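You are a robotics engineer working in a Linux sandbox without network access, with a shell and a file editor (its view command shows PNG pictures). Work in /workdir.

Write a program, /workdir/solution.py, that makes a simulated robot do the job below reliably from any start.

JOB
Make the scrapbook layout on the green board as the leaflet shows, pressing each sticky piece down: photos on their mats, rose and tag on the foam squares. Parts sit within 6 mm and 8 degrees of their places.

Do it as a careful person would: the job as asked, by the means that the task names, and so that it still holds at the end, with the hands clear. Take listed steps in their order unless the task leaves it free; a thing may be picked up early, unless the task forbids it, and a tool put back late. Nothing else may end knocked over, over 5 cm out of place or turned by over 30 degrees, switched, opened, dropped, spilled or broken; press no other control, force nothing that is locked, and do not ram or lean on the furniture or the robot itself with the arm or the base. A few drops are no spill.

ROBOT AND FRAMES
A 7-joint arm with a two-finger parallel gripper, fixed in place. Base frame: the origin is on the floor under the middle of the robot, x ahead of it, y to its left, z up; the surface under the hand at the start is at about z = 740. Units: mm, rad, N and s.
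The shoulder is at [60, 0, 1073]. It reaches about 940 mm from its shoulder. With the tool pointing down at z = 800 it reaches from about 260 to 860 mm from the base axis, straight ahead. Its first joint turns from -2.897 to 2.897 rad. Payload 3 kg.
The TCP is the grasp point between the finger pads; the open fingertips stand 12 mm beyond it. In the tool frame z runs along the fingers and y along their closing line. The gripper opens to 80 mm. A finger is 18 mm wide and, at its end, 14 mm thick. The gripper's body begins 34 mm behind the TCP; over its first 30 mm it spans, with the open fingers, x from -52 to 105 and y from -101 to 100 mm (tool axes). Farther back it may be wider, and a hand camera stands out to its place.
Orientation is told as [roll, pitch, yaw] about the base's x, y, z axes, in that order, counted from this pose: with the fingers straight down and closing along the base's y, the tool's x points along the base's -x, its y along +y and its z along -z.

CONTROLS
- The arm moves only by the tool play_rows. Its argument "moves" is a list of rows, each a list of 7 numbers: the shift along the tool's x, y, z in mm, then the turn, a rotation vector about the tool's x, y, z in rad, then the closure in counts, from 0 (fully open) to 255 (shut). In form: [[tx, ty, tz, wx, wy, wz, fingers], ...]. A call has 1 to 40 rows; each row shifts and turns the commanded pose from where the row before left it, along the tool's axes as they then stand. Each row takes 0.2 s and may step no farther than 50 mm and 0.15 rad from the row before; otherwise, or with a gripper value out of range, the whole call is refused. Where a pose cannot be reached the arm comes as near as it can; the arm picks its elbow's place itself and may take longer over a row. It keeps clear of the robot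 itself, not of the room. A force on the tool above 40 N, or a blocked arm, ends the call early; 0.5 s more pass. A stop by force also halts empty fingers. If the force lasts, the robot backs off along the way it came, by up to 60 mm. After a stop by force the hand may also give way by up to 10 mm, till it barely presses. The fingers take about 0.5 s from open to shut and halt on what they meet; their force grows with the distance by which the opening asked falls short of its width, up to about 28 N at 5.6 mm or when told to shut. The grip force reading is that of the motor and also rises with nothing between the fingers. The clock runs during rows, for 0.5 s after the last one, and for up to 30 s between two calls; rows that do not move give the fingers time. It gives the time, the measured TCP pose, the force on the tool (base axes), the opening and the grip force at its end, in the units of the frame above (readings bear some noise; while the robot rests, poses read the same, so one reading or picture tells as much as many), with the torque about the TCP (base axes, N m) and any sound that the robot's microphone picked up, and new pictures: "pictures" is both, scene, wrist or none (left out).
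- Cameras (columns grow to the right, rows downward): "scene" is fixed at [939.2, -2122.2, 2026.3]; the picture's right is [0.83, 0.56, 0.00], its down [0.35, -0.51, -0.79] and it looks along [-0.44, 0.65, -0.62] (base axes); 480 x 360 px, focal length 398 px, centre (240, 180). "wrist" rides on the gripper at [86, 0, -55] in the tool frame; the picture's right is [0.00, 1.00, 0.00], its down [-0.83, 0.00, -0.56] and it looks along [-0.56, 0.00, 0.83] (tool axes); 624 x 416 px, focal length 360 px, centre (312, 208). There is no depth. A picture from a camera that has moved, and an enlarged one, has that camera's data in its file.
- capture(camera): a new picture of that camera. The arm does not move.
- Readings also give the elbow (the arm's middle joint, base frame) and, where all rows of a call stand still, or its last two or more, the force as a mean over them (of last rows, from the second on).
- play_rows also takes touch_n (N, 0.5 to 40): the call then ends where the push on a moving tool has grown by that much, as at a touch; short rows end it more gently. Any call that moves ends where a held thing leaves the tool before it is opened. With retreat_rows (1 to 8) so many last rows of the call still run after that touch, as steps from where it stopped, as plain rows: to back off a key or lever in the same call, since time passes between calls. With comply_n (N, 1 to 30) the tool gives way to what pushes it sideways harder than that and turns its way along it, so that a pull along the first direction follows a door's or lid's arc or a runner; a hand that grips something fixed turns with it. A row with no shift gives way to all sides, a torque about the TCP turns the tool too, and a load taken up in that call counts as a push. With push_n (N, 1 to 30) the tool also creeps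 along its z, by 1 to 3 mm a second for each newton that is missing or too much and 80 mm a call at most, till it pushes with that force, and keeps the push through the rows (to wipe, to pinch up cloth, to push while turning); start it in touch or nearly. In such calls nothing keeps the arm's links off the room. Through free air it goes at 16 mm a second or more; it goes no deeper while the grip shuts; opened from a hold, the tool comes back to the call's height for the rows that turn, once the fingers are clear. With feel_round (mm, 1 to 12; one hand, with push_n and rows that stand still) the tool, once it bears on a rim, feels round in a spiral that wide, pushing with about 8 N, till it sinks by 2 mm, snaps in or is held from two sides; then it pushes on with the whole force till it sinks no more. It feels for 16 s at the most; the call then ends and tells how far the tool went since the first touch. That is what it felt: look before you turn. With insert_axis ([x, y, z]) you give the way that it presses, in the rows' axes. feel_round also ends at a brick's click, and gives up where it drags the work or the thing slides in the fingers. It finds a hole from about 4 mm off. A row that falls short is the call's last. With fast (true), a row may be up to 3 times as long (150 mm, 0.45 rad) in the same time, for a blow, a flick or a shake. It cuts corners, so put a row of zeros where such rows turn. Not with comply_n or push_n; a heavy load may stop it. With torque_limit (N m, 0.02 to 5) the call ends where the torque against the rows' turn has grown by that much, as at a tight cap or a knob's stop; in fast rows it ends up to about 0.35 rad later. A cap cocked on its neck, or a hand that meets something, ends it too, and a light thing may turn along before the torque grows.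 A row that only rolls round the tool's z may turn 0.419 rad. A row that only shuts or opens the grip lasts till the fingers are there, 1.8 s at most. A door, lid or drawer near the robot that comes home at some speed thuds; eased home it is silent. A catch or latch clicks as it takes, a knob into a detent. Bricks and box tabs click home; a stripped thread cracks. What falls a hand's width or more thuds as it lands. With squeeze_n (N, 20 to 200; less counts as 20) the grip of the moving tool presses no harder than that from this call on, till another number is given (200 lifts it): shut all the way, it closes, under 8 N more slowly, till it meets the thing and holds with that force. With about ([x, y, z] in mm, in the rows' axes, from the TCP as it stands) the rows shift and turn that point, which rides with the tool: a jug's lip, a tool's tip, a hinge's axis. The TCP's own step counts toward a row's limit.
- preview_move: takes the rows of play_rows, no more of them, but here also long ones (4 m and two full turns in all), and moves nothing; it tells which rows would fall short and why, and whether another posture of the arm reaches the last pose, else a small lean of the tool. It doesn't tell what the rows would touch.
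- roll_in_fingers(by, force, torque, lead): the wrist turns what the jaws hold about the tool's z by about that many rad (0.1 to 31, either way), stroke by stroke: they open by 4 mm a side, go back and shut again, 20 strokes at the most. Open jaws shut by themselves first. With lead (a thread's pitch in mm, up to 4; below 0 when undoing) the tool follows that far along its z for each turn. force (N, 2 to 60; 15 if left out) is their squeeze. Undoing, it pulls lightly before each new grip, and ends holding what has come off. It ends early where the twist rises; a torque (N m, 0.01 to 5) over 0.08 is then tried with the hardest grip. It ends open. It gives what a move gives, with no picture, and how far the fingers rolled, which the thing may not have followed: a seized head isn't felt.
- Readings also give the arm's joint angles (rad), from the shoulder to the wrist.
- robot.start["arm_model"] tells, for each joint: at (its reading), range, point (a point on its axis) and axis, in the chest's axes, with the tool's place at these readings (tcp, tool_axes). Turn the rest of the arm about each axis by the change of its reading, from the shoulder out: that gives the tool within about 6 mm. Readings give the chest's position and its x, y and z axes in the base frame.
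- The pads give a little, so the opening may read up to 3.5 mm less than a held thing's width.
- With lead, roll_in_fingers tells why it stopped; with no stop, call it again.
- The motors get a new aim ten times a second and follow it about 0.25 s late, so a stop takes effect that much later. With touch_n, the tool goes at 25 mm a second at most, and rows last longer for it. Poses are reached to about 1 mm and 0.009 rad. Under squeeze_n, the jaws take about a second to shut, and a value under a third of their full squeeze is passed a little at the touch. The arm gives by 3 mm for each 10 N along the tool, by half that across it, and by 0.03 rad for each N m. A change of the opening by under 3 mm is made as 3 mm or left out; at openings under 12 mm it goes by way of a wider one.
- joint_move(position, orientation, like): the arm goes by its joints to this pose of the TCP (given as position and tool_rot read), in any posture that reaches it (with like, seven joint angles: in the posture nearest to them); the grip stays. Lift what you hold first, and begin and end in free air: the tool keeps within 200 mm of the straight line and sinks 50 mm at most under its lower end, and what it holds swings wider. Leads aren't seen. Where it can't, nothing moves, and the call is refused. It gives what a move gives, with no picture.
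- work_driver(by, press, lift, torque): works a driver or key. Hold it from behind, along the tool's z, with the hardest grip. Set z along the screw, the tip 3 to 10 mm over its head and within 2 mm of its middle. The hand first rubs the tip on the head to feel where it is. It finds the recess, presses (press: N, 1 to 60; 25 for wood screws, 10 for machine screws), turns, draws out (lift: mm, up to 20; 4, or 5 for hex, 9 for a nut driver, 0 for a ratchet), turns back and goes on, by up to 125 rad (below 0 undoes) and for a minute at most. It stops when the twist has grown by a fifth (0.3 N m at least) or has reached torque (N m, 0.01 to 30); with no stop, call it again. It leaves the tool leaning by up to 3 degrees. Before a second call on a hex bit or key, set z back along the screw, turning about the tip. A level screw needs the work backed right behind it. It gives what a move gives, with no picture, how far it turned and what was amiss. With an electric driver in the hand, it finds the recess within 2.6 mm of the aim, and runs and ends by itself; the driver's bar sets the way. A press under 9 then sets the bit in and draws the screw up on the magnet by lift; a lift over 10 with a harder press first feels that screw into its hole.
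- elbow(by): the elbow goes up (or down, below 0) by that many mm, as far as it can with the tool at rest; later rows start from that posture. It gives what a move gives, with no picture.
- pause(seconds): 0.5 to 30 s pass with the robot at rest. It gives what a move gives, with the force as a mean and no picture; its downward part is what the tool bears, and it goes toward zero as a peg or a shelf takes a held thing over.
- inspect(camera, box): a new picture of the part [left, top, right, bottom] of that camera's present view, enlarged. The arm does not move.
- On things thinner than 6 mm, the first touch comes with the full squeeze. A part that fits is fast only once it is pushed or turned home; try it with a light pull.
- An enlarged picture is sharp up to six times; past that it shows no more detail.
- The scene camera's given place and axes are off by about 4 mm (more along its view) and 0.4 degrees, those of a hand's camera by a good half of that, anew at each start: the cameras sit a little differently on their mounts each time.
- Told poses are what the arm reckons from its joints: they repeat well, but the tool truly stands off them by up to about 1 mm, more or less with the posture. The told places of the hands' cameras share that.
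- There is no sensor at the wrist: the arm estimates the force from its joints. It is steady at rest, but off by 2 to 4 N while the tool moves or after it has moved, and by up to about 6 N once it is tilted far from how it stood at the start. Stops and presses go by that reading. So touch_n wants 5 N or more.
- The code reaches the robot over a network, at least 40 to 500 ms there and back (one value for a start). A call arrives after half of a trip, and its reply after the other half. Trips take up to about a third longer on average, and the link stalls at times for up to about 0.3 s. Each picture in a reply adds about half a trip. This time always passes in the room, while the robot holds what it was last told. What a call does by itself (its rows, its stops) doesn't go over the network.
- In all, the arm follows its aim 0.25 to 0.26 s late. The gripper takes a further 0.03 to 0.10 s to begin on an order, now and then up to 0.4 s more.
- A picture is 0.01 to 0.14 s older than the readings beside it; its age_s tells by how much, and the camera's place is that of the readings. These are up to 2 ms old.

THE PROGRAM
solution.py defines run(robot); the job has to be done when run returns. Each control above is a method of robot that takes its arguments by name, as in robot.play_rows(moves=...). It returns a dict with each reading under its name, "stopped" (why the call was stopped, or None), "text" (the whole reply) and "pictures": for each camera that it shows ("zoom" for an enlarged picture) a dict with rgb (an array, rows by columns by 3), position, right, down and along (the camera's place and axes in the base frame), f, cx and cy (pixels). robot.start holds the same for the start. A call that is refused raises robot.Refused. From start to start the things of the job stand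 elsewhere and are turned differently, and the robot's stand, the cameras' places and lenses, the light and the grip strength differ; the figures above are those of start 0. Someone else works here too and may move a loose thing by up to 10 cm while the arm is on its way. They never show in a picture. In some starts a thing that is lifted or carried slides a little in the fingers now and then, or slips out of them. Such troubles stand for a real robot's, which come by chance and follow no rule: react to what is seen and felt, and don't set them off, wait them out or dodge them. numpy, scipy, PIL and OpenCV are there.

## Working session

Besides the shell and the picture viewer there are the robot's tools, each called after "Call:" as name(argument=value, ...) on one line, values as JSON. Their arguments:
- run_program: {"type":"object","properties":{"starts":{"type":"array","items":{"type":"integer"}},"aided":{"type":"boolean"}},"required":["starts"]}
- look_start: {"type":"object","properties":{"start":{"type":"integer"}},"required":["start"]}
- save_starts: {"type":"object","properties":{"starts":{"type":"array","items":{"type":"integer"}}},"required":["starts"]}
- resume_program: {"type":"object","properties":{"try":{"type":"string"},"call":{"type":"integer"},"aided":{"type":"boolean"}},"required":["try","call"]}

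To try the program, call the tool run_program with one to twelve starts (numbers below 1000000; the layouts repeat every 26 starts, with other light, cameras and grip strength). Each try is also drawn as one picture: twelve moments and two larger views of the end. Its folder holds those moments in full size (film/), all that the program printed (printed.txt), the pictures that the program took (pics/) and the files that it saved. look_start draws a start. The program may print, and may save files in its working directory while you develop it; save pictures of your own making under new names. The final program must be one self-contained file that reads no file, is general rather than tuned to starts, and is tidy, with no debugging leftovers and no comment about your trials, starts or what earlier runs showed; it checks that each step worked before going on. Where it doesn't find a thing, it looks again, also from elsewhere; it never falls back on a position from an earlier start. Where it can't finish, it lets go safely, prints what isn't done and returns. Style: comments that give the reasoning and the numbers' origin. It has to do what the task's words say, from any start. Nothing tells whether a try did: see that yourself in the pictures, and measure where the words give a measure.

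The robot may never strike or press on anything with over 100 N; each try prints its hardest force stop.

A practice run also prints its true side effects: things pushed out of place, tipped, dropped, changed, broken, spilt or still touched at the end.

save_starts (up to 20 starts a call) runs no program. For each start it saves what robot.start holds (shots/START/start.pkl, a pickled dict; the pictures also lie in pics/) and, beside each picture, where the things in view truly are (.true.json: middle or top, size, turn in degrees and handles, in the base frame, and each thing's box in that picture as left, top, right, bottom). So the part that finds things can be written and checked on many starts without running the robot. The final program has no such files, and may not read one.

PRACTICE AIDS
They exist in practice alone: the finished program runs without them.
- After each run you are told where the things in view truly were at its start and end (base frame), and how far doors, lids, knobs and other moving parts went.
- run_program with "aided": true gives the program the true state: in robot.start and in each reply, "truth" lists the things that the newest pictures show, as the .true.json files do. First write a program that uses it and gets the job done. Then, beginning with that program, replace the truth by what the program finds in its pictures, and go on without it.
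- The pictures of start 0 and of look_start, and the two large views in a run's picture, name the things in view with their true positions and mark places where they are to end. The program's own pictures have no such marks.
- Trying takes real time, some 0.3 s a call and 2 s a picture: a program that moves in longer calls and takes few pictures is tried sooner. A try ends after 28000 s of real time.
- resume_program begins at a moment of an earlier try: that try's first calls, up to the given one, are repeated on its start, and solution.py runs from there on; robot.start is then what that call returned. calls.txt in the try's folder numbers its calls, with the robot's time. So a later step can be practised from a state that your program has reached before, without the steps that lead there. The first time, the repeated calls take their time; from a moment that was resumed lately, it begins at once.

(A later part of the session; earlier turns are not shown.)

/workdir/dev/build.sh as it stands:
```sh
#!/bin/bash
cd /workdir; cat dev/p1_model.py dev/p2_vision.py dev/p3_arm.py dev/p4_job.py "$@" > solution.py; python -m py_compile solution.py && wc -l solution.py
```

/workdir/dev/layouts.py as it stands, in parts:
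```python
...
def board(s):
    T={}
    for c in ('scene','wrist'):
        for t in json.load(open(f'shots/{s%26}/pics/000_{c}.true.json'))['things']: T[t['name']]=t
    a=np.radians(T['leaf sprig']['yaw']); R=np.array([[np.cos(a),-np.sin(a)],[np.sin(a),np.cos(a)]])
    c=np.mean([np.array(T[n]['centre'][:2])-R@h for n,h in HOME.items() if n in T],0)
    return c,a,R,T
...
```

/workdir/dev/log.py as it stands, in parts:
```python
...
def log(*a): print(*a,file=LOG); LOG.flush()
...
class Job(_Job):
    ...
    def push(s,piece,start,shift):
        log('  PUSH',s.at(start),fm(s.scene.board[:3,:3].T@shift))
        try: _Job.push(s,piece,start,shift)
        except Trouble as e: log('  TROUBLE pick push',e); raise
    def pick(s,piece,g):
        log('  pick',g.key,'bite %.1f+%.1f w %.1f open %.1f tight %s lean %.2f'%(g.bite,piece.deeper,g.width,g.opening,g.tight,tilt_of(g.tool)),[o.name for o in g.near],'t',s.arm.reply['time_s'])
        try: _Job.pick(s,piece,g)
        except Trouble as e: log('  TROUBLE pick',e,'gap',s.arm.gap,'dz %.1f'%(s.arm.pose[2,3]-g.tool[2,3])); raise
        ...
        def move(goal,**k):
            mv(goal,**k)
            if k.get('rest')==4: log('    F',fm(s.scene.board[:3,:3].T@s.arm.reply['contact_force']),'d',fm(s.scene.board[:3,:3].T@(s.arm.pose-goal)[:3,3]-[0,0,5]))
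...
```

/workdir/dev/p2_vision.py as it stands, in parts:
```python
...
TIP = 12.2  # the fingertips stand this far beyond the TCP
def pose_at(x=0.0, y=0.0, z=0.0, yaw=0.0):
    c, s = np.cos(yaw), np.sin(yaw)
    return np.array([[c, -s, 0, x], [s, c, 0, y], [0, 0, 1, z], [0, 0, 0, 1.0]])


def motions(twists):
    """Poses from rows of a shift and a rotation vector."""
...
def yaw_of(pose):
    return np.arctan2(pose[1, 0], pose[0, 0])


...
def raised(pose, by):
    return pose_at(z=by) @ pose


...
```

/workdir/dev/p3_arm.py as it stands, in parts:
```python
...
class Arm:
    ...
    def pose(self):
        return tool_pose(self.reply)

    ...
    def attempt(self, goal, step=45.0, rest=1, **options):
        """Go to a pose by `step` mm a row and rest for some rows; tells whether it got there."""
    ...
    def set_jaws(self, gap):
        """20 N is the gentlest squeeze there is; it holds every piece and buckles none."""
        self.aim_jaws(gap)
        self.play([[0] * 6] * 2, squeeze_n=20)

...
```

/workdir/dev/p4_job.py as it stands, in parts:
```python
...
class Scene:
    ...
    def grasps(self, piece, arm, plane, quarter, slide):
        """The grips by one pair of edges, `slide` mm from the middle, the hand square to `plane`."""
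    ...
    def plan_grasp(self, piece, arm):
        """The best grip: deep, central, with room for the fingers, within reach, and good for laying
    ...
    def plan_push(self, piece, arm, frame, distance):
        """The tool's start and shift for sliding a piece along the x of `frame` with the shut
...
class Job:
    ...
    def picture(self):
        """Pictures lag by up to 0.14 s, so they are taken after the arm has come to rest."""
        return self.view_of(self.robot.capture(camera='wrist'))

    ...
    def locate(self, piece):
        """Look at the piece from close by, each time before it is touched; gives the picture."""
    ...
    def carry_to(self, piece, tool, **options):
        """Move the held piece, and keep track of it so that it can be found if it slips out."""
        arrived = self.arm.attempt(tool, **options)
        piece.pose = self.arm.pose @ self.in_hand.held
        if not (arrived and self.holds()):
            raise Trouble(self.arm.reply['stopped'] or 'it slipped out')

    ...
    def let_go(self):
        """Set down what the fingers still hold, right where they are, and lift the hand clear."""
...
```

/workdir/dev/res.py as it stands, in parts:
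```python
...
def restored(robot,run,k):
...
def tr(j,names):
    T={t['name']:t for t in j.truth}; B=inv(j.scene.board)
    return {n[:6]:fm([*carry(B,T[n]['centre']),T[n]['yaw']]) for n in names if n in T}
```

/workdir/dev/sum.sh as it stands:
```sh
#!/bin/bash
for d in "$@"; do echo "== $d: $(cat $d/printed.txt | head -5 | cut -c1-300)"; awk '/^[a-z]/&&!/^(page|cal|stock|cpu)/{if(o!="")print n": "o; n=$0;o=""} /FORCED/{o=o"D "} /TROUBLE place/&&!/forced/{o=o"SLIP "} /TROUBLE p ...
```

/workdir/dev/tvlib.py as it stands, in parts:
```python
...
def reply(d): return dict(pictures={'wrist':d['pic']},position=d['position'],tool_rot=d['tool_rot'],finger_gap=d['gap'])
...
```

```bash
cd /workdir && for s in 717 718 720 722; do echo "=== $s"; awk '/^rose/{f=1} f' runs/031_start$s/log.txt | grep -v "page True" | cut -c1-170 | head -34; done
```

```text
=== 717
rose
  see rose True q 0.82 c 0.81 e 0.84 s 1.00 [-218.9 -104.7 9.0 -0.0] err [1.7 -1.2 0.7] yaw -0.0 tilt 0/0 v [133]
  pick (1, 0) bite 4.0+0.0 w 56.4 open 68.4 tight False lean 0.00 [] t 636.9
  FORCED DROP at [-60.3 -20.3 23.7 -17.5]
  TROUBLE place forced gap 0.0 [-66.8 -67.7 23.7 -17.5]
  HUNT rose
  see rose True q 0.75 c 0.79 e 0.72 s 2.00 [-61.1 -20.8 8.5 -17.0] err [0.4 -1.4 1.2] yaw -0.0 tilt 0/0 v [136, 137]
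  pick (1, 0) bite 1.7+0.0 w 56.4 open 68.4 tight True lean 0.00 ['left foam square'] t 656.7
  TROUBLE pick the fingers did not keep hold of it gap 0.0 dz 10.6
  HUNT rose
  see rose True q 0.79 c 0.79 e 0.79 s 2.00 [-59.7 -20.9 7.2 -8.6] err [-0.3 -0.8 -1.1] yaw 0.4 tilt 2/0 v [140, 141]
  pick (0, -4) bite 2.4+0.2 w 67.3 open 79.3 tight True lean 0.03 ['azalea photo'] t 683.1
    ALONG False [('azalea photo', 'err [0.9 2.4 1.2] yaw -0.1 tilt 0/0')] v 143
left foam square
  see left foam square False q 0.41 c 0.75 e 0.39 s 1.00 [-40.5 -39.4 6.5 0.7] err [-133.9 -19.3 0.7] yaw 0.7 tilt 0/0 v [145]
  HUNT left foam square
  see left foam square False q 0.31 c 0.70 e 0.29 s 2.00 [-37.2 -17.5 8.7 -16.2] err [174.4 74.0 -1.1] yaw -27.2 tilt 6/7 v [148, 149]
  see left foam square False q 0.29 c 0.53 e 0.59 s 2.00 [49.5 -30.7 8.5 2.7] no truth v [153, 154]
  see left foam square True q 0.50 c 0.75 e 0.59 s 2.00 [49.5 -28.3 7.6 92.6] no truth v [156, 157]
  pick (0, 9) bite 3.0+0.0 w 38.0 open 50.0 tight True lean 0.06 ['azalea photo'] t 729.8
  TROUBLE pick the fingers did not keep hold of it gap 0.6 dz 26.7
  HUNT left foam square
  see left foam square False q 0.28 c 0.52 e 0.56 s 2.00 [49.5 -31.0 8.5 92.7] no truth v [160, 161]
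  see left foam square False q 0.21 c 0.45 e 0.47 s 2.00 [4.3 7.9 10.2 17.9] no truth v [165, 166]
  see left foam square False q 0.26 c 0.55 e 0.41 s 2.00 [27.1 10.7 10.1 64.5] no truth v [168, 169]
  see left foam square False q 0.23 c 0.53 e 0.37 s 2.00 [54.0 9.7 8.3 71.0] no truth v [171, 172]
    page False e 0.00 s 0.00 [-0.7 4.5 1.5 0.9] err [-0.0 -1.5 0.4] yaw -0.1 tilt 0/0
  see left foam square False q 0.48 c 0.93 e 0.28 s 2.00 [-264.6 -183.0 -1.0 -1.0] no truth v [177, 178]
  see left foam square False q 0.49 c 0.94 e 0.29 s 2.00 [-235.8 -183.7 -1.0 1.3] err [-24.4 -92.2 -10.8] yaw -9.7 tilt 0/7 v [180, 181]
    page False e 0.00 s 0.00 [-0.5 6.1 1.5 0.8] err [0.2 0.0 0.4] yaw -0.2 tilt 0/0
  see left foam square False q 0.51 c 0.94 e 0.31 s 2.00 [-220.9 -183.7 -1.0 -0.7] err [-9.5 -92.2 -10.8] yaw -11.7 tilt 0/7 v [183, 184]
    page False e 0.00 s 0.00 [-0.5 6.1 1.5 0.8] err [0.2 0.0 0.4] yaw -0.2 tilt 0/0
  see left foam square False q 0.47 c 0.94 e 0.27 s 2.00 [-263.6 -183.2 -1.0 -0.1] no truth v [189, 190]
  see left foam square False q 0.50 c 0.93 e 0.30 s 2.00 [-214.1 -185.1 -1.0 -1.5] err [-2.7 -93.6 -10.8] yaw -12.5 tilt 0/7 v [192, 193]
=== 718
rose
  see rose True q 0.84 c 0.82 e 0.86 s 1.00 [-219.4 -105.7 9.0 0.0] err [0.3 -0.2 -0.2] yaw -0.1 tilt 0/0 v [113]
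  pick (1, 0) bite 4.0+0.0 w 56.4 open 68.4 tight False lean 0.00 [] t 641.1
  FORCED DROP at [-50.2 -18.2 23.1 11.5]
  TROUBLE place forced gap 0.0 [-72.4 -34.1 23.1 11.5]
  HUNT rose
  see rose True q 0.76 c 0.76 e 0.76 s 2.00 [-50.5 -17.9 8.5 11.5] err [-0.3 -0.6 0.3] yaw -0.6 tilt 0/0 v [116, 117]
  pick (1, 0) bite 4.0+0.0 w 56.4 open 68.4 tight False lean 0.00 ['leaf sprig'] t 666.4
    ALONG False [('leaf sprig', 'err [0.1 0.7 -0.7] yaw 1.1 tilt 0/0')] v 119
    grip e 0.70 gap 55.8 slid [0.9 -0.2 0.0 0.0 0.0] err [0.8 -0.2 0.3] yaw 0.4 tilt 0/0 v 121
  see rose True q 0.66 c 0.74 e 0.59 s 1.00 [-41.8 -14.6 8.5 0.7] err [-0.0 -1.6 -0.7] yaw -1.5 tilt 0/6 v [123]
  press miss [0.7 1.3] t 686.5
    F [-1.1 -1.1 12.5] d [-0.2 1.5 1.4]
  TROUBLE press the press read 14 N at +1.4 mm from its top
  HUNT rose
  see rose True q 0.80 c 0.80 e 0.80 s 2.00 [-42.5 -13.3 8.6 2.1] err [-0.6 -0.3 -0.6] yaw -0.0 tilt 7/5 v [126, 127]
  pick (1, -9) bite 4.0+0.0 w 56.0 open 68.0 tight False lean 0.00 [] t 704.2
left foam square
  see left foam square False q 0.45 c 0.76 e 0.46 s 1.00 [-32.7 -39.7 6.5 -87.4] err [176.3 63.6 -4.2] yaw 11.4 tilt 0/7 v [129]
  HUNT left foam square
  see left foam square False q 0.39 c 0.73 e 0.40 s 2.00 [-31.3 -42.1 8.5 -87.9] err [-134.6 -24.5 1.8] yaw -0.1 tilt 0/0 v [132, 133]
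  see left foam square False q 0.30 c 0.53 e 0.60 s 2.00 [58.6 -30.6 8.6 2.7] no truth v [137, 138]
  see left foam square False q 0.14 c 0.29 e 0.72 s 2.00 [47.3 45.6 9.5 91.4] no truth v [140, 141]
  see left foam square False q 0.30 c 0.60 e 0.40 s 2.00 [58.9 6.5 7.7 82.3] no truth v [143, 144]
    page False e 0.00 s 0.00 [8.0 3.7 1.5 2.0] err [0.3 -0.3 -0.5] yaw -0.1 tilt 0/0
  see left foam square False q 0.49 c 0.95 e 0.28 s 2.00 [-269.2 -185.9 -1.0 -1.4] err [-60.1 -82.6 -11.7] yaw 7.4 tilt 0/7 v [149, 150]
  see left foam square False q 0.50 c 0.95 e 0.29 s 2.00 [-222.3 -185.4 -1.0 2.4] err [-13.3 -82.1 -11.7] yaw 11.3 tilt 0/7 v [152, 153]
    page False e 0.00 s 0.00 [8.1 3.6 1.5 1.9] err [0.4 -0.5 -0.5] yaw -0.2 tilt 0/0
  see left foam square False q 0.50 c 0.95 e 0.29 s 2.00 [-211.8 -186.3 -1.0 -0.7] err [-2.7 -83.0 -11.7] yaw 8.1 tilt 0/7 v [155, 156]
    page False e 0.00 s 0.00 [8.1 3.6 1.5 1.9] err [0.4 -0.5 -0.5] yaw -0.2 tilt 0/0
  see left foam square False q 0.48 c 0.95 e 0.26 s 2.00 [-271.1 -185.6 -1.0 0.9] err [-62.0 -82.3 -11.7] yaw 9.7 tilt 0/7 v [161, 162]
  see left foam square False q 0.49 c 0.95 e 0.28 s 2.00 [-244.5 -185.8 -1.0 -2.0] err [-35.4 -82.4 -11.7] yaw 6.8 tilt 0/7 v [164, 165]
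    page False e 0.00 s 0.00 [8.4 3.9 1.5 2.0] err [0.7 -0.2 -0.5] yaw -0.2 tilt 0/0
  see left foam square False q 0.50 c 0.95 e 0.29 s 2.00 [-227.3 -185.7 -1.0 -1.7] err [-18.2 -82.4 -11.7] yaw 7.1 tilt 0/7 v [167, 168]
=== 720
rose
  see rose True q 0.83 c 0.81 e 0.84 s 1.00 [-220.8 -104.0 9.0 0.0] err [0.1 -0.1 -0.1] yaw 0.3 tilt 0/0 v [162]
  pick (1, 0) bite 4.0+0.0 w 56.4 open 68.4 tight False lean 0.00 [] t 870.6
  FORCED DROP at [-51.5 -17.5 24.9 17.8]
  TROUBLE place forced gap 0.0 [-84.9 -18.9 24.9 17.8]
  HUNT rose
  see rose True q 0.76 c 0.76 e 0.75 s 2.00 [-51.9 -16.7 8.5 17.9] err [0.3 0.4 0.4] yaw 0.2 tilt 0/0 v [165, 166]
  pick (1, 14) bite 4.0+0.0 w 54.6 open 66.6 tight False lean 0.00 ['leaf sprig'] t 894.0
  TROUBLE pick the fingers did not keep hold of it gap 26.4 dz 11.4
  HUNT rose
  see rose True q 0.75 c 0.79 e 0.72 s 2.00 [-41.7 -10.8 8.5 12.5] err [-0.1 0.0 -0.6] yaw 0.8 tilt 0/0 v [169, 170]
  pick (1, -9) bite 4.0+0.0 w 56.0 open 63.0 tight False lean 0.00 [] t 917.5
left foam square
  see left foam square False q 0.44 c 0.79 e 0.40 s 1.00 [-24.6 -12.1 6.5 -9.8] err [184.3 88.4 -5.1] yaw 7.5 tilt 0/7 v [172]
  HUNT left foam square
  see left foam square False q 0.36 c 0.77 e 0.30 s 2.00 [-24.1 -14.2 8.5 -6.2] no truth v [175, 176]
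  see left foam square False q 0.30 c 0.54 e 0.55 s 2.00 [61.8 -34.2 9.5 2.8] no truth v [180, 181]
  see left foam square False q 0.48 c 0.75 e 0.56 s 2.00 [62.7 -28.7 8.5 4.0] no truth v [183, 184]
  see left foam square True q 0.54 c 0.79 e 0.57 s 2.00 [63.1 -27.8 7.6 1.9] no truth v [186, 187]
  pick (1, 4) bite 3.5+0.0 w 38.0 open 50.0 tight True lean 0.06 ['red mat'] t 970.4
  TROUBLE pick the fingers did not keep hold of it gap 0.0 dz 29.6
  HUNT left foam square
  see left foam square False q 0.30 c 0.53 e 0.58 s 2.00 [64.4 -31.6 8.5 0.5] no truth v [190, 191]
  see left foam square True q 0.54 c 0.81 e 0.55 s 2.00 [147.6 -28.0 6.5 0.5] no truth v [195, 196]
  pick (1, -4) bite 0.7+0.2 w 38.0 open 50.0 tight True lean 0.00 ['lake photo'] t 1011.4
  TROUBLE pick the fingers did not keep hold of it gap 1.0 dz 29.1
  HUNT left foam square
  see left foam square False q 0.30 c 0.54 e 0.59 s 2.00 [147.2 -29.3 6.5 1.1] no truth v [199, 200]
  see left foam square False q 0.30 c 0.53 e 0.59 s 2.00 [64.4 -33.4 8.5 0.6] no truth v [204, 205]
  see left foam square True q 0.53 c 0.80 e 0.56 s 2.00 [147.6 -27.9 6.5 0.0] err [40.0 -8.4 -0.1] yaw -0.7 tilt 0/0 v [207, 208]
  pick (1, 0) bite 0.7+0.5 w 38.0 open 50.0 tight True lean 0.00 ['lake photo'] t 1053.5
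  TROUBLE pick the fingers did not keep hold of it gap 0.0 dz 29.0
  HUNT left foam square
  see left foam square False q 0.30 c 0.53 e 0.60 s 2.00 [147.2 -29.7 7.5 1.1] no truth v [211, 212]
=== 722
rose
  see rose False q 0.00 c 0.00 e 0.15 s 1.00 [-227.0 -107.1 9.0 2.4] no truth v [180]
  HUNT rose
  see rose False q 0.00 c 0.00 e 0.12 s 2.00 [-227.2 -108.2 9.0 3.4] no truth v [183, 184]
rose
  HUNT rose
  see rose False q 0.00 c 0.00 e 0.12 s 2.00 [-226.9 -108.2 9.0 3.4] no truth v [195, 196]
PAGE before [-2.3 3.5 1.5 0.2]
END red ma 0.7/0, grey m 0.5/0, lake p 0.7/-1, azalea 1.3/0, leaf s 1.9/-1, P 0.5/0, A 1.1/-1, R 0.7/0, K 0.3/0, left f 1.0/0, right  145.3/0, tag 1.6/0, rose 180.1/-5
PAGE [-2.4 2.6 1.5 0.0] t 1165.1
cpu 125.91797392999999
```

```bash
cd /workdir && dev/sum.sh runs/031_* | cut -c1-900
```

```text
== runs/031_start717: Not done: left foam square (not found), rose (the left foam square is not down)
red mat: D h t |grey mat: D h t |leaf sprig: D h - t |letter P: D h - t |letter A: D h t |letter K: D h t |left foam square: D h t |right foam square: D h t AF |tag: D h PUSH h PUSH h |rose: D h t x(thedidnotkeep) h t AF |left foam square: - h - - t x(thedidnotkeep) h - - - - pg? - - pg? - pg? - - pg? - |left foam square: h - - - - pg? - - - pg? - - pg? - |left foam square: h - - - - pg? - - - - - pg? - |PAGE before [-0.2 5.9 1.5 0.8]|END red ma 1.6/1, grey m 1.8/0, lake p 1.6/0, azalea 2.4/0, leaf s 1.2/0, P 0.5/0, A 0.7/0, R 1.3/1, K 0.7/-1, left f 178.7/11, right  312.6/11, tag 0.2/1, rose 191.3/1|PAGE [0.8 -0.9 1.5 0.3] t 1062.0
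== runs/031_start718: Not done: left foam square (not found), rose (the left foam square is not down)
red mat: D h t |lake photo: D h PUSH h t AF |azalea photo: D h t |letter P: D h t |letter K: D h t |left foam square: D h t |tag: D h PUSH h |rose: D h AF PRESS(14 +1.4) h |left foam square: - h - - - - pg? - - pg? - pg? - - pg? - |left foam square: h - - - - pg? - - pg? - pg? - - pg? - |left foam square: h - - - - pg? - - pg? - pg? - - pg? - |PAGE before [8.2 4.2 1.5 1.9]|END red ma 0.4/-1, grey m 0.7/0, lake p 0.4/0, azalea 0.9/0, leaf s 0.4/-1, P 1.7/-1, A 0.8/0, R 1.4/1, K 0.6/-1, left f 182.0/-10, right  314.8/-10, tag 0.6/0, rose 192.8/0|PAGE [1.0 -1.3 1.5 0.9] t 1088.6
== runs/031_start719: OK
grey mat: D h t |azalea photo: D h PUSH h PUSH h |leaf sprig: D h - t |letter P: D h - t |letter A: D h - t SLIP h - t |letter R: D h t x(thedidnotget) h t x(thedidnotkeep) h t SLIP h - t |letter K: D h t |left foam square: D h t |right foam square: D h t |tag: D h PUSH h PUSH h |rose: D h PUSH h AF |PAGE before [-0.7 0.4 1.5 -0.0]|END red ma 0.8/0, grey m 1.4/0, lake p 0.7/0, azalea 3.6/0, leaf s 0.7/-1, P 1.9/-1, A 1.5/1, R 1.3/0, K 1.1/0, tag 4.3/0, rose 1.2/0|PAGE [-0.8 -0.0 1.5 0.1] t 1041.7
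== runs/031_start720: Not done: left foam square (not found), rose (the left foam square is not down)
red mat: D h t |grey mat: D h t |lake photo: D h - PUSH h |azalea photo: D h t SLIP h - t |leaf sprig: D h t x(thedidnotkeep) h - t AF |letter P: SLIP h - t |letter A: D h t |letter K: D h t |right foam square: D h t |tag: D h - PUSH h PUSH h |rose: D h x(thedidnotkeep) h |left foam square: - h - - - t x(thedidnotkeep) h - t x(thedidnotkeep) h - - t x(thedidnotkeep) h - t x(thedidnotkeep) h - - - - - - pg? - - - - |left foam square: h - - - - pg? - - - pg? - - - |left foam square: h - t x(thedidnotget) h - - - - pg? - - - - - pg? - |PAGE before [13.2 7.4 1.5 0.8]|END red ma 0.8/-1, grey m 1.1/0, lake p 1.8/0, azalea 1.1/0, leaf s 1.0/-1, P 1.2/0, A 1.5/-1, R 1.8/0, K 1.3/0, left f 182.0/-18, right  314.8/-18, tag 1.9/1, rose 194.7/0|PAGE [1.9 -0.4 1.5 0.9] t 1570.9
== runs/031_start721: OK
lake photo: D h t |letter P: D h |letter A: D h - t |letter R: D h t |letter K: D h t x(thedidnotkeep) h t |left foam square: D h t |tag: D h PUSH h |rose: D h PUSH h t AF |PAGE before [-0.1 -0.1 1.5 0.2]|END red ma 1.4/0, grey m 1.4/0, lake p 1.4/0, azalea 1.4/0, leaf s 1.0/0, P 1.0/0, A 1.0/1, R 1.4/1, K 0.0/0, tag 1.4/0, rose 1.4/0|PAGE [-0.9 -0.0 1.5 0.1] t 772.7
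== runs/031_start722: Not done: rose (not found)
red mat: D h t |grey mat: D h - PUSH h PUSH x(pushinrow12:) h PUSH h PUSH h PUSH h PUSH h PUSH h PUSH h t |lake photo: SLIP h PRESS(16 +1.3) h |leaf sprig: D h t |letter P: D h t |letter R: D h t |letter K: D h t |left foam square: h D h - - t |right foam square: D h t x(stoppedrow4:the) h t |tag: D h PUSH h PUSH h |rose: - h - |rose: h - |PAGE before [-2.3 3.5 1.5 0.2]|END red ma 0.7/0, grey m 0.5/0, lake p 0.7/-1, azalea 1.3/0, leaf s 1.9/-1, P 0.5/0, A 1.1/-1, R 0.7/0, K 0.3/0, left f 1.0/0, right  145.3/0, tag 1.6/0, rose 180.1/-5|PAGE [-2.4 2.6 1.5 0.0] t 1165.1
```

```bash
cd /workdir && awk '/^grey mat/{f=1} /^leaf/{f=0} f' runs/031_start722/log.txt | grep -v "page True\|page False\|HUNT" | cut -c1-190; cat dev/res.py; cat dev/g3.py
```

```text
grey mat
  see grey mat True q 0.92 c 0.90 e 0.94 s 0.83 [-330.0 89.3 9.0 -0.0] err [0.1 -0.4 0.0] yaw -0.1 tilt 0/0 v [17]
  pick (0, 4) bite 4.0+0.0 w 58.0 open 70.0 tight False lean 0.20 [] t 111.2
  FORCED DROP at [-171.3 27.2 30.0 -0.2]
  TROUBLE place forced gap 0.0 [-123.9 -2.2 30.0 -0.2]
  see grey mat False q 0.29 c 0.42 e 0.19 s 2.00 [-126.1 1.9 3.5 5.4] err [39.2 -25.0 0.5] yaw -0.6 tilt 0/2 v [20, 21]
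  see grey mat True q 0.85 c 0.95 e 0.77 s 2.00 [-165.5 26.2 3.1 5.9] err [-0.1 -0.8 0.1] yaw -0.2 tilt 2/2 v [25, 26]
  PUSH [-153.5 83.8 14.6 90.0] [-0.0 -60.0 0.0]
  see grey mat True q 0.78 c 0.90 e 0.67 s 2.00 [-170.1 -27.1 2.9 -6.3] err [-0.5 -0.3 -0.1] yaw -0.4 tilt 2/2 v [29, 30]
  PUSH [-176.2 -81.8 13.2 -96.3] [6.6 59.6 0.0]
  TROUBLE pick push stopped in row 12: the force on the tool changed by as much as was asked; the commanded pose now lies on the row's line, as far along as the tool got
  see grey mat True q 0.78 c 0.94 e 0.65 s 1.86 [-170.4 -2.1 3.0 -5.6] err [-0.1 0.0 -0.0] yaw 0.3 tilt 2/2 v [33, 34]
  PUSH [-170.4 54.5 13.3 90.0] [-0.0 -40.0 0.0]
  see grey mat True q 0.79 c 0.90 e 0.68 s 2.00 [-171.5 -40.4 2.9 -0.9] err [0.1 -0.2 -0.1] yaw -0.9 tilt 2/2 v [37, 38]
  PUSH [-159.5 -95.8 14.3 -90.0] [0.0 40.0 0.0]
  see grey mat True q 0.78 c 0.90 e 0.67 s 2.00 [-172.0 -0.6 2.9 3.3] err [-0.3 0.0 -0.1] yaw -0.7 tilt 2/2 v [41, 42]
  PUSH [-172.0 -56.3 13.2 -90.0] [0.0 60.0 0.0]
  see grey mat True q 0.86 c 0.94 e 0.80 s 2.00 [-171.1 58.8 2.9 0.4] err [-0.1 -0.7 -0.1] yaw -0.6 tilt 2/2 v [45, 46]
  PUSH [-159.1 114.0 14.4 -90.0] [-0.0 -60.0 0.0]
  see grey mat True q 0.80 c 0.91 e 0.71 s 2.00 [-176.0 34.0 3.0 -22.1] err [0.7 -0.0 -0.0] yaw -0.1 tilt 1/1 v [49, 50]
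  PUSH [-225.1 34.0 12.8 -0.0] [12.0 0.0 0.0]
  see grey mat True q 0.83 c 0.93 e 0.73 s 2.00 [-166.1 31.3 3.1 -18.9] err [-0.7 0.1 0.1] yaw 0.0 tilt 2/2 v [53, 54]
  PUSH [-209.7 33.5 13.1 -18.9] [11.4 -3.9 0.0]
  see grey mat True q 0.83 c 0.95 e 0.72 s 2.00 [-155.2 27.0 3.4 -18.4] err [-0.4 -0.6 0.4] yaw 0.5 tilt 2/2 v [57, 58]
  pick (0, 9) bite 1.4+0.0 w 58.0 open 70.0 tight True lean 0.03 [] t 407.3
    grip e 0.78 gap 57.0 slid [0.3 0.0 -0.0 -0.2 0.0] err [0.6 -0.3 0.2] yaw -0.1 tilt 0/0 v 60
  see grey mat True q 0.78 c 0.90 e 0.67 s 1.00 [6.0 -44.0 3.5 -0.1] err [0.8 -1.1 0.5] yaw -0.2 tilt 0/0 v [62]
  press miss [1.5 0.1] t 430.6
    F [3.8 -2.5 12.0] d [-0.2 0.9 -0.1]
lake photo
  see lake photo True q 0.83 c 0.73 e 0.95 s 1.00 [-325.1 -107.7 9.0 0.2] err [-0.1 -0.1 0.0] yaw 0.1 tilt 0/0 v [64]
  pick (1, 0) bite 4.0+0.0 w 50.0 open 62.0 tight False lean 0.00 [] t 444.3
  TROUBLE place stopped in row 6: the held thing left the tool; the commanded pose is now the measured one gap 30.4 [-204.4 -100.2 25.1 6.4]
  see lake photo True q 0.80 c 0.68 e 0.94 s 2.00 [-244.1 -103.1 11.0 4.3] err [0.4 0.2 0.0] yaw 0.2 tilt 0/0 v [67, 68]
  pick (1, 21) bite 4.0+0.0 w 50.0 open 62.0 tight False lean 0.00 [] t 465.3
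    grip e 0.93 gap 49.0 slid [0.1 0.2 0.0 0.0 0.0] err [-0.5 0.3 0.4] yaw 0.8 tilt 0/0 v 70
  see lake photo True q 0.82 c 0.73 e 0.92 s 1.00 [91.0 -80.7 5.5 -0.9] err [-1.1 -0.4 -1.5] yaw 0.0 tilt 0/0 v [72]
  press miss [2.3 0.7] t 488.4
    F [1.6 -2.3 16.5] d [0.2 1.1 1.3]
  TROUBLE press the press read 16 N at +1.3 mm from its top
  see lake photo True q 0.81 c 0.70 e 0.94 s 2.00 [92.7 -80.1 7.3 -0.7] err [-0.1 -0.6 0.3] yaw 0.2 tilt 1/0 v [75, 76]
  press miss [2.0 0.5] t 506.4
    F [2.0 -2.5 12.1] d [0.4 0.6 -0.3]
azalea photo
  see azalea photo True q 0.67 c 0.49 e 0.91 s 1.00 [-224.3 92.7 9.0 -0.4] err [0.6 0.8 0.0] yaw -0.4 tilt 0/0 v [78]
  pick (0, 0) bite 4.0+0.0 w 50.0 open 62.0 tight False lean 0.00 [] t 520.8
    grip e 0.83 gap 49.2 slid [-0.5 -0.7 0.0 -0.2 0.0] err [0.9 -0.6 0.6] yaw -0.6 tilt 0/0 v 80
  see azalea photo True q 0.66 c 0.49 e 0.88 s 1.00 [5.6 -42.1 5.5 -0.2] err [0.5 -0.6 0.5] yaw -0.2 tilt 0/0 v [82]
  press miss [1.0 0.0] t 538.6
    F [2.7 -3.0 12.7] d [0.7 0.7 -0.4]

# ---- resume helper: state from a saved run ----
def restored(robot,run,k):
    S=pickle.load(open(f'/workdir/runs/{run}/save.pkl','rb')); i=[n for n,e in enumerate(S) if e['kind']=='hunt'][k]; st=S[i]['state']
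    v=[e for e in S[:i] if e['kind']=='view'][-1]
    import types
    fake=types.SimpleNamespace(start={**robot.start,'chest position':[0,0,1073.],'arm_model':{'point':[[60,0,0]],'range':[[0,0]]*6+[[-3.648,2.077]]}})
    j=Job(fake); j.robot=j.arm.robot=robot; j.tint,j.mount_error=v['tint'],v['mount']; s=j.scene
    s.page,s.board=st['page'],st['board']; j.page_z=s.page[2,3]
    s.rails=[(Sketch(RAILS_HIGH,[('kraft',box(*z))]),p) for z,p in st['rails']]
    for p,(a,b) in zip(s.pieces,st['pieces']): p.pose,p.stuck=a,b; p.drops=1
    j.arm.play([[0]*6]); p=next(p for p in s.pieces if p.name==S[i]['piece']); p.astray=True
    return j,p
def tr(j,names):
    T={t['name']:t for t in j.truth}; B=inv(j.scene.board)
    return {n[:6]:fm([*carry(B,T[n]['centre']),T[n]['yaw']]) for n in names if n in T}
exec(open('/workdir/dev/gl.py').read())
S=load('030_start615'); ims=[]
for n in (142,144,146,149):
    v=view_of(S[n]); ims.append(v.rgb); print(n,v.gap,v.tool[:3,3].round(1),[(t['centre'],t['tilt']) for t in v.truth if 'tag' in t['name']])
sheet(ims,'dev/o.png',2)
```

```bash
cd /workdir && for f in runs/0{23,25,26,29,30,31}_*/log.txt; do awk -v F=$f '/^[a-z]/{n=$0} /TROUBLE place/&&!/forced/{s=1; t=$0} s&&/see .* True/{sub(/.*gap/,"",t); x=$0; sub(/.* s [0-9.]+ /,"",x); print substr(F,6,14), n, "|", t, "->", x; s=0}' $f; done | cut -c1-170
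```

```text
026_start420/l right foam square |  7.5 [144.4 -62.0 22.5 -0.1] -> [192.4 -99.2 9.5 0.4] err [-0.5 -0.1 0.1] yaw 0.5 tilt 15/15 v [75, 76]
026_start420/l tag |  32.0 [93.2 -26.4 21.8 0.0] -> [91.2 -25.9 8.5 0.3] err [-0.4 -0.0 0.5] yaw 0.4 tilt 0/0 v [85, 86]
026_start421/l letter P |  19.3 [-3.7 42.0 24.6 0.0] -> [-1.8 42.6 4.5 0.5] err [-0.2 -0.7 0.1] yaw -0.5 tilt 0/0 v [40, 41]
026_start423/l letter P |  0.0 [81.0 61.7 25.0 -0.3] -> [113.0 68.1 4.5 6.7] err [-0.5 -1.0 -0.1] yaw 0.6 tilt 0/0 v [45, 46]
026_start423/l letter R |  23.2 [257.3 31.1 23.4 0.2] -> [321.3 25.9 9.1 0.4] err [-0.3 -0.6 0.6] yaw 0.2 tilt 22/21 v [66, 67]
026_start424/l red mat |  10.0 [-79.0 -53.3 25.7 0.1] -> [-117.3 -48.0 3.5 179.8] err [0.8 -1.0 0.0] yaw -0.1 tilt 0/0 v [15, 16]
026_start424/l grey mat |  27.3 [-162.2 22.0 24.4 0.2] -> [-218.5 43.0 10.8 168.8] err [0.5 -1.0 -0.7] yaw -0.1 tilt 1/1 v [30, 31]
030_start614/l lake photo |  26.6 [68.4 -82.7 29.4 -11.1] -> [44.5 -83.9 5.5 -10.3] err [-0.2 -0.9 0.0] yaw 1.0 tilt 0/0 v [34, 35]
031_start719/l letter A |  0.0 [65.6 54.9 23.9 -3.0] -> [97.4 69.8 4.5 -6.4] err [0.4 -0.2 0.3] yaw -0.3 tilt 0/0 v [90, 91]
031_start719/l letter R |  0.0 [105.3 39.8 23.4 -1.7] -> [161.4 34.4 4.0 -4.3] err [0.1 -0.8 0.8] yaw -0.2 tilt 3/3 v [117, 118]
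031_start720/l azalea photo |  45.6 [-75.7 4.7 27.8 2.3] -> [-133.4 38.3 3.5 4.3] err [0.5 -0.2 0.4] yaw 0.6 tilt 0/0 v [54, 55]
031_start720/l letter P |  12.5 [100.2 66.2 27.2 14.4] -> [146.6 77.0 4.5 16.2] err [0.3 -0.9 -0.1] yaw 0.5 tilt 0/0 v [94, 95]
031_start722/l lake photo |  30.4 [-204.4 -100.2 25.1 6.4] -> [-244.1 -103.1 11.0 4.3] err [0.4 0.2 0.0] yaw 0.2 tilt 0/0 v [67, 68]
```

```bash
cd /workdir; awk '$0~/44[4-9]\.|45[0-9]\.|46[0-9]\./' runs/031_start722/calls.txt | cut -c1-130 | head -30; grep HUNT runs/031_start722/log.txt | cat -n | grep lake; cat dev/x1.py
```

```text
204 444.3 s play_rows
205 444.6 s capture
206 446.5 s play_rows
207 448.3 s play_rows
208 450.4 s play_rows
209 451.8 s play_rows
210 453.5 s play_rows
211 455.1 s play_rows
212 456.7 s play_rows
213 458.9 s play_rows
214 460.2 s play_rows
215 461.4 s play_rows
216 461.7 s capture
217 465.3 s play_rows
218 465.6 s capture
    11	  HUNT lake photo
    12	  HUNT lake photo

def run(robot):
    j,p=restored(robot,'025_start203',2); N=['red photo mat','lake photo','facing page']; s=j.scene
    for i in range(10):
        try:
            j.locate(p); a=tr(j,N); p.failed=[]; p.deeper=0
            if i%5: j.press(p); p.stuck=None
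            else: print('no press')
            j.arm.set_jaws(80); j.rise(40)
            g=s.plan_grasp(p,j.arm); j.pick(p,g); r='alone'
            j.carry_to(p,raised(g.tool,1),step=5)
        except Trouble as e: r=str(e)[:28]
        print(r,a['red ph'],a['lake p'],a['facing'],'| up',[v.split()[2] for v in tr(j,N).values()])
        p.astray=True; j.let_go()
    pickle.dump(SAVE,open('save.pkl','wb'))
```

```bash
cd /workdir && cat > dev/x2.py <<'E'

RUN,K,LOWER,MODE=__ARGS__
def run(robot):
    j,p=restored(robot,RUN,K); s=j.scene; arm=j.arm; plain=arm.set_jaws; out=[]
    def jaws(gap):
        if gap==0 and j.gripping:
            j.gripping=False; z0=arm.pose[2,3]; f0=arm.reply['contact_force'][2]
            if MODE=='plain': plain(0)
            if MODE=='rise':
                arm.move(raised(arm.pose,-0.8)); z0=arm.pose[2,3]
                up=[0,0,-0.3,0,0,0]
                arm.reply=robot.play_rows(moves=[up+[arm.closure]]*2+[up+[255]]*5,squeeze_n=20); arm.closure=255
            if MODE=='below':
                g=arm.pose; arm.move(raised(g,-1.5)); arm.move(g); z0=arm.pose[2,3]; plain(0)
            out.append('dz %.1f dF %.1f'%(arm.pose[2,3]-z0,arm.reply['contact_force'][2]-f0))
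        else: plain(gap)
    arm.set_jaws=jaws; j.gripping=False
    def low():
        j.picture(); c=[t for t in j.truth if t['name']==LOWER]
        return min(c,key=lambda t:norm(t['centre']-p.pose[:3,3]))['centre'][2] if c else None
    for i in range(8):
        try:
            j.locate(p); p.failed=[]; p.deeper=0; g=s.plan_grasp(p,arm); g.near=[]; j.gripping=True
            j.pick(p,g); j.carry_to(p,raised(g.tool,22),step=8); z=low()
            print(i,g.key,g.tight,out[-1],'lower z',z,s.page[2,3].round(1))
            if z and z>g.tool[2,3]-TIP+10: print('CAME ALONG'); break
            j.carry_to(p,raised(g.tool,3),step=5); j.carry_to(p,raised(g.tool,1.3),step=2); plain(g.width+6); j.in_hand=None
        except Trouble as e: print(i,str(e)[:40])
        p.astray=True; j.let_go()
E
cat > dev/xb.sh <<'E'
#!/bin/bash
cd /workdir; sed "s/__ARGS__/$1/" dev/x2.py > dev/x2b.py; dev/build.sh dev/log.py dev/res.py dev/x2b.py
E
chmod +x dev/xb.sh; dev/xb.sh "'031_start722',10,'chipboard rose','plain'"
```

```text
1482 solution.py
```

Call:
resume_program(try="031_start722", call=213, aided=true)

```text
start 722: the program ran to its end; ended at 479 s after 12 calls; force stops 0; side effects: pg photo b is still touched; picture: runs/032_start722/film.png
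truly, at the start (base frame, mm): large foam square middle [375.0, 283.0, 755.0], turned -45.0 degrees; journaling tag middle [470.0, 223.0, 754.0], turned -45.0 degrees; leaf sprig middle [460.0, 332.0, 754.0], turned -45.0 degrees; letter p tile middle [622.0, 361.0, 754.0], turned -45.0 degrees; letter a tile middle [527.0, 456.0, 754.0], turned -45.0 degrees; letter r tile middle [559.0, 297.0, 754.0], turned -45.0 degrees; letter k tile middle [575.0, 408.0, 754.0], turned -45.0 degrees; facing page middle [304.0, 516.0, 747.0], turned -45.0 degrees; green project board middle [304.0, 516.0, 746.0], turned -45.0 degrees
truly, at the end (base frame, mm): grey photo mat middle [277.0, 482.0, 748.0], turned -45.0 degrees; red photo mat middle [313.0, 393.0, 748.0], turned -45.0 degrees; lake photo middle [60.0, 616.0, 778.0], turned -41.0 degrees; large foam square middle [145.0, 650.0, 755.0], turned -47.0 degrees; chipboard rose middle [77.0, 599.0, 776.0], turned -45.0 degrees; facing page middle [305.0, 518.0, 747.0], turned -45.0 degrees; green project board middle [305.0, 517.0, 746.0], turned -45.0 degrees
0 (1, 21) False dz 0.1 dF 0.0 lower z 776.0 747.5
CAME ALONG
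```

```bash
cd /workdir && dev/xb.sh "'031_start722',10,'chipboard rose','rise'"
```

```text
1482 solution.py
```

Call:
resume_program(try="031_start722", call=213, aided=true)

```text
start 722: the program ran to its end; ended at 481 s after 13 calls; force stops 0; side effects: pg photo b is still touched; picture: runs/033_start722/film.png
truly, at the start (base frame, mm): large foam square middle [375.0, 283.0, 755.0], turned -45.0 degrees; journaling tag middle [470.0, 223.0, 754.0], turned -45.0 degrees; leaf sprig middle [460.0, 332.0, 754.0], turned -45.0 degrees; letter p tile middle [622.0, 361.0, 754.0], turned -45.0 degrees; letter a tile middle [527.0, 456.0, 754.0], turned -45.0 degrees; letter r tile middle [559.0, 297.0, 754.0], turned -45.0 degrees; letter k tile middle [575.0, 408.0, 754.0], turned -45.0 degrees; facing page middle [304.0, 516.0, 747.0], turned -45.0 degrees; green project board middle [304.0, 516.0, 746.0], turned -45.0 degrees
truly, at the end (base frame, mm): grey photo mat middle [277.0, 482.0, 748.0], turned -45.0 degrees; red photo mat middle [313.0, 393.0, 748.0], turned -45.0 degrees; lake photo middle [59.0, 616.0, 777.0], turned -41.0 degrees; large foam square middle [145.0, 650.0, 755.0], turned -47.0 degrees; chipboard rose middle [76.0, 599.0, 775.0], turned -45.0 degrees; facing page middle [305.0, 518.0, 747.0], turned -45.0 degrees; green project board middle [305.0, 517.0, 746.0], turned -45.0 degrees
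0 (1, 21) False dz 2.7 dF -1.8 lower z 775.0 747.5
CAME ALONG
```

```bash
cd /workdir && cat > dev/x3.py <<'E'

def run(robot):
    j,p=restored(robot,'031_start722',10); s=j.scene; arm=j.arm; N=['lake photo','chipboard rose']
    j.locate(p); print(tr(j,N))
    for yaw,d in ((np.pi,8),(0,8),(np.pi/2,6)):
        pu=s.plan_push(p,arm,pose_at(*p.pose[:2,3],0,yaw_of(p.pose)+yaw),d)
        if pu:
            j.push(p,*pu); j.locate(p); print(yaw,tr(j,N))
        else: print(yaw,'no push')
E
dev/build.sh dev/log.py dev/res.py dev/x3.py
```

```text
1462 solution.py
```

Call:
resume_program(try="031_start722", call=213, aided=true)

```text
start 722: the program ran to its end; ended at 537 s after 39 calls; force stops 0; side effects: none; picture: runs/034_start722/film.png
truly, at the start (base frame, mm): large foam square middle [375.0, 283.0, 755.0], turned -45.0 degrees; journaling tag middle [470.0, 223.0, 754.0], turned -45.0 degrees; leaf sprig middle [460.0, 332.0, 754.0], turned -45.0 degrees; letter p tile middle [622.0, 361.0, 754.0], turned -45.0 degrees; letter a tile middle [527.0, 456.0, 754.0], turned -45.0 degrees; letter r tile middle [559.0, 297.0, 754.0], turned -45.0 degrees; letter k tile middle [575.0, 408.0, 754.0], turned -45.0 degrees; facing page middle [304.0, 516.0, 747.0], turned -45.0 degrees; green project board middle [304.0, 516.0, 746.0], turned -45.0 degrees
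truly, at the end (base frame, mm): grey photo mat middle [277.0, 482.0, 748.0], turned -45.0 degrees; red photo mat middle [313.0, 393.0, 748.0], turned -45.0 degrees; lake photo middle [62.0, 621.0, 756.0], turned -42.0 degrees; large foam square middle [145.0, 650.0, 755.0], turned -47.0 degrees; chipboard rose middle [79.0, 604.0, 754.0], turned -46.0 degrees; facing page middle [305.0, 518.0, 747.0], turned -45.0 degrees; green project board middle [305.0, 517.0, 746.0], turned -45.0 degrees
{'lake p': '[-244.4 -103.2 10.0 -41.0]', 'chipbo': '[-219.7 -102.5 8.0 -45.0]'}
3.141592653589793 {'lake p': '[-252.2 -104.0 10.0 -41.0]', 'chipbo': '[-228.9 -103.2 8.0 -45.0]'}
0 {'lake p': '[-244.4 -103.2 10.0 -41.0]', 'chipbo': '[-221.1 -102.5 8.0 -45.0]'}
1.5707963267948966 {'lake p': '[-245.1 -96.9 10.0 -42.0]', 'chipbo': '[-221.1 -96.9 8.0 -46.0]'}
```

```bash
cd /workdir && cat > dev/x3.py <<'E'

def run(robot):
    j,p=restored(robot,'031_start722',10); s=j.scene; arm=j.arm; N=['lake photo','chipboard rose']
    j.locate(p); print(tr(j,N)); rose=s.pieces[-1]; t=[t for t in j.truth if t['name']==N[1]][0]
    rose.pose=raised(pose_at(*t['centre'],np.radians(t['yaw'])),1); keep=p.pose; p.pose=None
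    g=next(s.grasps(rose,arm,rose.pose,1,0)); j.pick(rose,g); a=raised(arm.pose,130); arm.move(a,step=10); j.picture(); print(tr(j,N))
    for sign in (1,-1):
        for ang in (0.6,1.0):
            arm.attempt(a@motions([0,0,0,0,sign*ang,0])[0]); j.picture(); print(sign*ang,tr(j,N),[t['tilt'] for t in j.truth if t['name'] in N])
        arm.attempt(a)
E
dev/build.sh dev/log.py dev/res.py dev/x3.py
```

```text
1463 solution.py
```

Call:
resume_program(try="031_start722", call=213, aided=true)

```text
start 722: the program ran to its end; ended at 497 s after 22 calls; force stops 0; side effects: pg rose is still touched; picture: runs/035_start722/film.png
truly, at the start (base frame, mm): large foam square middle [375.0, 283.0, 755.0], turned -45.0 degrees; journaling tag middle [470.0, 223.0, 754.0], turned -45.0 degrees; leaf sprig middle [460.0, 332.0, 754.0], turned -45.0 degrees; letter p tile middle [622.0, 361.0, 754.0], turned -45.0 degrees; letter a tile middle [527.0, 456.0, 754.0], turned -45.0 degrees; letter r tile middle [559.0, 297.0, 754.0], turned -45.0 degrees; letter k tile middle [575.0, 408.0, 754.0], turned -45.0 degrees; facing page middle [304.0, 516.0, 747.0], turned -45.0 degrees; green project board middle [304.0, 516.0, 746.0], turned -45.0 degrees
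truly, at the end (base frame, mm): grey photo mat middle [277.0, 482.0, 748.0], turned -45.0 degrees; azalea photo middle [210.0, 740.0, 754.0], turned -45.0 degrees; red photo mat middle [313.0, 393.0, 748.0], turned -45.0 degrees; lake photo middle [59.0, 615.0, 901.0], turned -41.0 degrees; large foam square middle [145.0, 650.0, 755.0], turned -47.0 degrees; chipboard rose middle [76.0, 598.0, 899.0], turned -45.0 degrees; facing page middle [305.0, 518.0, 747.0], turned -45.0 degrees; green project board middle [305.0, 517.0, 746.0], turned -45.0 degrees
{'lake p': '[-244.4 -103.2 10.0 -41.0]', 'chipbo': '[-219.7 -102.5 8.0 -45.0]'}
{'lake p': '[-243.7 -102.5 155.0 -41.0]', 'chipbo': '[-219.7 -102.5 153.0 -45.0]'}
0.6 {'lake p': '[-235.2 -102.5 143.0 -40.0]', 'chipbo': '[-214.0 -102.5 155.0 -45.0]'} [35, 35]
1.0 {'lake p': '[-226.7 -103.9 139.0 -36.0]', 'chipbo': '[-211.9 -103.2 158.0 -44.0]'} [57, 57]
-0.6 {'lake p': '[-243.0 -103.2 170.0 -40.0]', 'chipbo': '[-223.9 -102.5 155.0 -45.0]'} [34, 34]
-1.0 {'lake p': '[-238.1 -102.5 179.0 -37.0]', 'chipbo': '[-226.7 -102.5 158.0 -45.0]'} [57, 57]
```

```bash
cd /workdir; awk '$2>650&&$2<668' runs/031_start718/calls.txt | tr '\n' ';'; echo; grep HUNT runs/031_start718/log.txt | cat -n | grep rose; awk '$2>880&&$2<896' runs/031_start720/calls.txt | tr '\n' ';'; echo; grep HUNT runs/031_start720/log.txt | cat -n | grep rose; for s in 719 721; do awk '/^rose/{f=1} f' runs/031_start$s/log.txt | grep -v "page True" | cut -c1-150 | head -12; done
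```

```text
402 652.1 s play_rows;403 653.4 s play_rows;404 654.4 s play_rows;405 658.5 s play_rows;406 660.0 s play_rows;407 661.5 s play_rows;408 662.8 s play_rows;409 663.0 s capture;410 666.4 s play_rows;411 666.5 s capture;
    10	  HUNT rose
    11	  HUNT rose
532 881.0 s play_rows;533 882.2 s play_rows;534 885.3 s play_rows;535 886.9 s play_rows;536 888.5 s play_rows;537 890.2 s play_rows;538 890.5 s capture;539 894.0 s play_rows;540 894.4 s capture;
    16	  HUNT rose
    17	  HUNT rose
rose
  see rose True q 0.84 c 0.81 e 0.86 s 1.00 [-220.5 -105.4 9.0 -0.1] err [-0.4 -0.5 0.3] yaw 0.1 tilt 0/0 v [168]
  pick (1, 0) bite 4.0+0.0 w 56.4 open 68.4 tight False lean 0.00 [] t 944.1
  FORCED DROP at [-53.7 -18.6 23.9 2.1]
  TROUBLE place forced gap 0.0 [-64.4 -23.0 23.9 2.1]
  HUNT rose
  see rose True q 0.78 c 0.80 e 0.76 s 2.00 [-53.7 -18.9 8.5 3.8] err [-0.6 0.0 0.8] yaw 0.9 tilt 0/0 v [171, 172]
  PUSH [-100.0 -19.1 19.2 -179.6] [3.7 0.0 0.0]
  HUNT rose
  see rose True q 0.77 c 0.79 e 0.75 s 2.00 [-50.9 -18.9 8.5 5.8] err [-0.7 0.0 0.8] yaw -0.1 tilt 0/0 v [175, 176]
  pick (1, 0) bite 4.0+0.0 w 56.4 open 68.4 tight False lean 0.00 ['leaf sprig'] t 992.4
    ALONG False [('leaf sprig', 'err [0.3 -0.5 0.8] yaw 1.6 tilt 0/0')] v 178
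rose
  see rose True q 0.84 c 0.83 e 0.86 s 1.00 [-220.3 -105.2 9.0 0.3] err [-0.5 -0.7 0.0] yaw 0.4 tilt 0/0 v [118]
  pick (1, 0) bite 4.0+0.0 w 56.4 open 68.4 tight False lean 0.00 [] t 668.4
  FORCED DROP at [-62.1 -23.8 24.9 3.8]
  TROUBLE place forced gap 0.0 [-119.7 -40.4 24.9 3.8]
  HUNT rose
  see rose True q 0.73 c 0.72 e 0.74 s 1.84 [-61.8 -23.7 8.5 4.0] err [-0.1 -0.0 0.5] yaw 0.1 tilt 0/0 v [121, 122]
  PUSH [-108.1 -23.9 19.2 0.3] [12.0 0.1 0.0]
  HUNT rose
  see rose True q 0.76 c 0.79 e 0.74 s 2.00 [-50.9 -22.5 8.5 14.9] err [-0.3 0.2 0.5] yaw -0.1 tilt 0/0 v [125, 126]
  pick (0, 0) bite 2.7+0.0 w 67.3 open 79.3 tight True lean 0.00 ['azalea photo'] t 726.6
    ALONG False [('azalea photo', 'err [0.6 0.8 0.5] yaw 0.6 tilt 0/0')] v 128
```

```bash
cd /workdir && dev/xb.sh "'031_start718',9,'large foam square','rise'"
```

```text
1482 solution.py
```

Call:
resume_program(try="031_start718", call=406, aided=true)

```text
start 718: the program ran to its end; ended at 684 s after 16 calls; force stops 0; side effects: pg rose is still touched; picture: runs/036_start718/film.png
truly, at the start (base frame, mm): grey photo mat middle [240.0, 778.0, 754.0], turned -45.0 degrees; azalea photo middle [315.0, 704.0, 754.0], turned -45.0 degrees; red photo mat middle [170.0, 700.0, 754.0], turned -45.0 degrees; lake photo middle [103.0, 633.0, 754.0], turned -45.0 degrees; large foam square middle [247.0, 622.0, 755.0], turned -45.0 degrees; chipboard rose middle [180.0, 562.0, 754.0], turned -45.0 degrees; journaling tag middle [576.0, 187.0, 754.0], turned -45.0 degrees; leaf sprig middle [566.0, 297.0, 754.0], turned -45.0 degrees; letter a tile middle [633.0, 421.0, 754.0], turned -45.0 degrees; letter r tile middle [665.0, 262.0, 754.0], turned -45.0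 degrees; letter k tile middle [681.0, 373.0, 754.0], turned -45.0 degrees
truly, at the end (base frame, mm): grey photo mat middle [391.0, 441.0, 748.0], turned -43.0 degrees; azalea photo middle [390.0, 442.0, 750.0], turned -43.0 degrees; lake photo middle [431.0, 354.0, 750.0], turned -43.0 degrees; large foam square middle [371.0, 500.0, 772.0], turned -133.0 degrees; chipboard rose middle [362.0, 504.0, 776.0], turned -33.0 degrees; journaling tag middle [468.0, 395.0, 753.0], turned -43.0 degrees; leaf sprig middle [315.0, 457.0, 748.0], turned -44.0 degrees; letter p tile middle [446.0, 512.0, 749.0], turned -44.0 degrees; green project board middle [410.0, 481.0, 746.0], turned -45.0 degrees; facing page middle [418.0, 478.0, 747.0], turned -43.0 degrees; scrapbook layout leaflet middle [663.0, 669.0, 873.0], turned -47.0 degrees
0 (1, 0) False dz 1.9 dF -1.3 lower z 772.0 747.3
CAME ALONG
```

```bash
cd /workdir && cat > dev/x3.py <<'E'

def run(robot):
    j,p=restored(robot,'031_start722',10); s=j.scene; arm=j.arm; N=['lake photo','chipboard rose']; rose=s.pieces[-1]
    p.pose=s.board@pose_at(-325,-107.7,9); p.astray=False; j.let_go()
    for i,fall in enumerate(HEIGHTS):
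        j.locate(p); p.failed=[]; g=s.plan_grasp(p,arm); g.near=[]; j.pick(p,g); j.carry_to(p,raised(arm.pose,10)); j.picture()
        z=[t['centre'][2] for t in j.truth if t['name']==N[1]]; print(g.key,g.tight,'rose z',z,'| next',fall)
        if z and z[0]>765: break
        if z: t=[t for t in j.truth if t['name']==N[1]][0]; rose.pose=raised(pose_at(*t['centre'],np.radians(t['yaw'])),1)
        goal=rose.pose@pose_at(-24,0,2+fall)@inv(j.in_hand.held)
        j.carry_to(p,raised(goal,14),step=25); j.carry_to(p,goal,step=4); arm.set_jaws(60); j.in_hand=None
        p.pose=rose.pose@pose_at(-24,0,2); j.let_go()
HEIGHTS=[3,3,6,6,6,9,9,9,13,13,13,18,18,18,25,25,25,25]
E
dev/build.sh dev/log.py dev/res.py dev/x3.py; awk '$2>430&&$2<447' runs/031_start722/calls.txt | tr '\n' ';'
```

```text
1466 solution.py
197 430.6 s play_rows;198 430.9 s capture;199 434.1 s play_rows;200 435.7 s play_rows;201 438.3 s play_rows;202 439.6 s play_rows;203 440.9 s play_rows;204 444.3 s play_rows;205 444.6 s capture;206 446.5 s play_rows;
```

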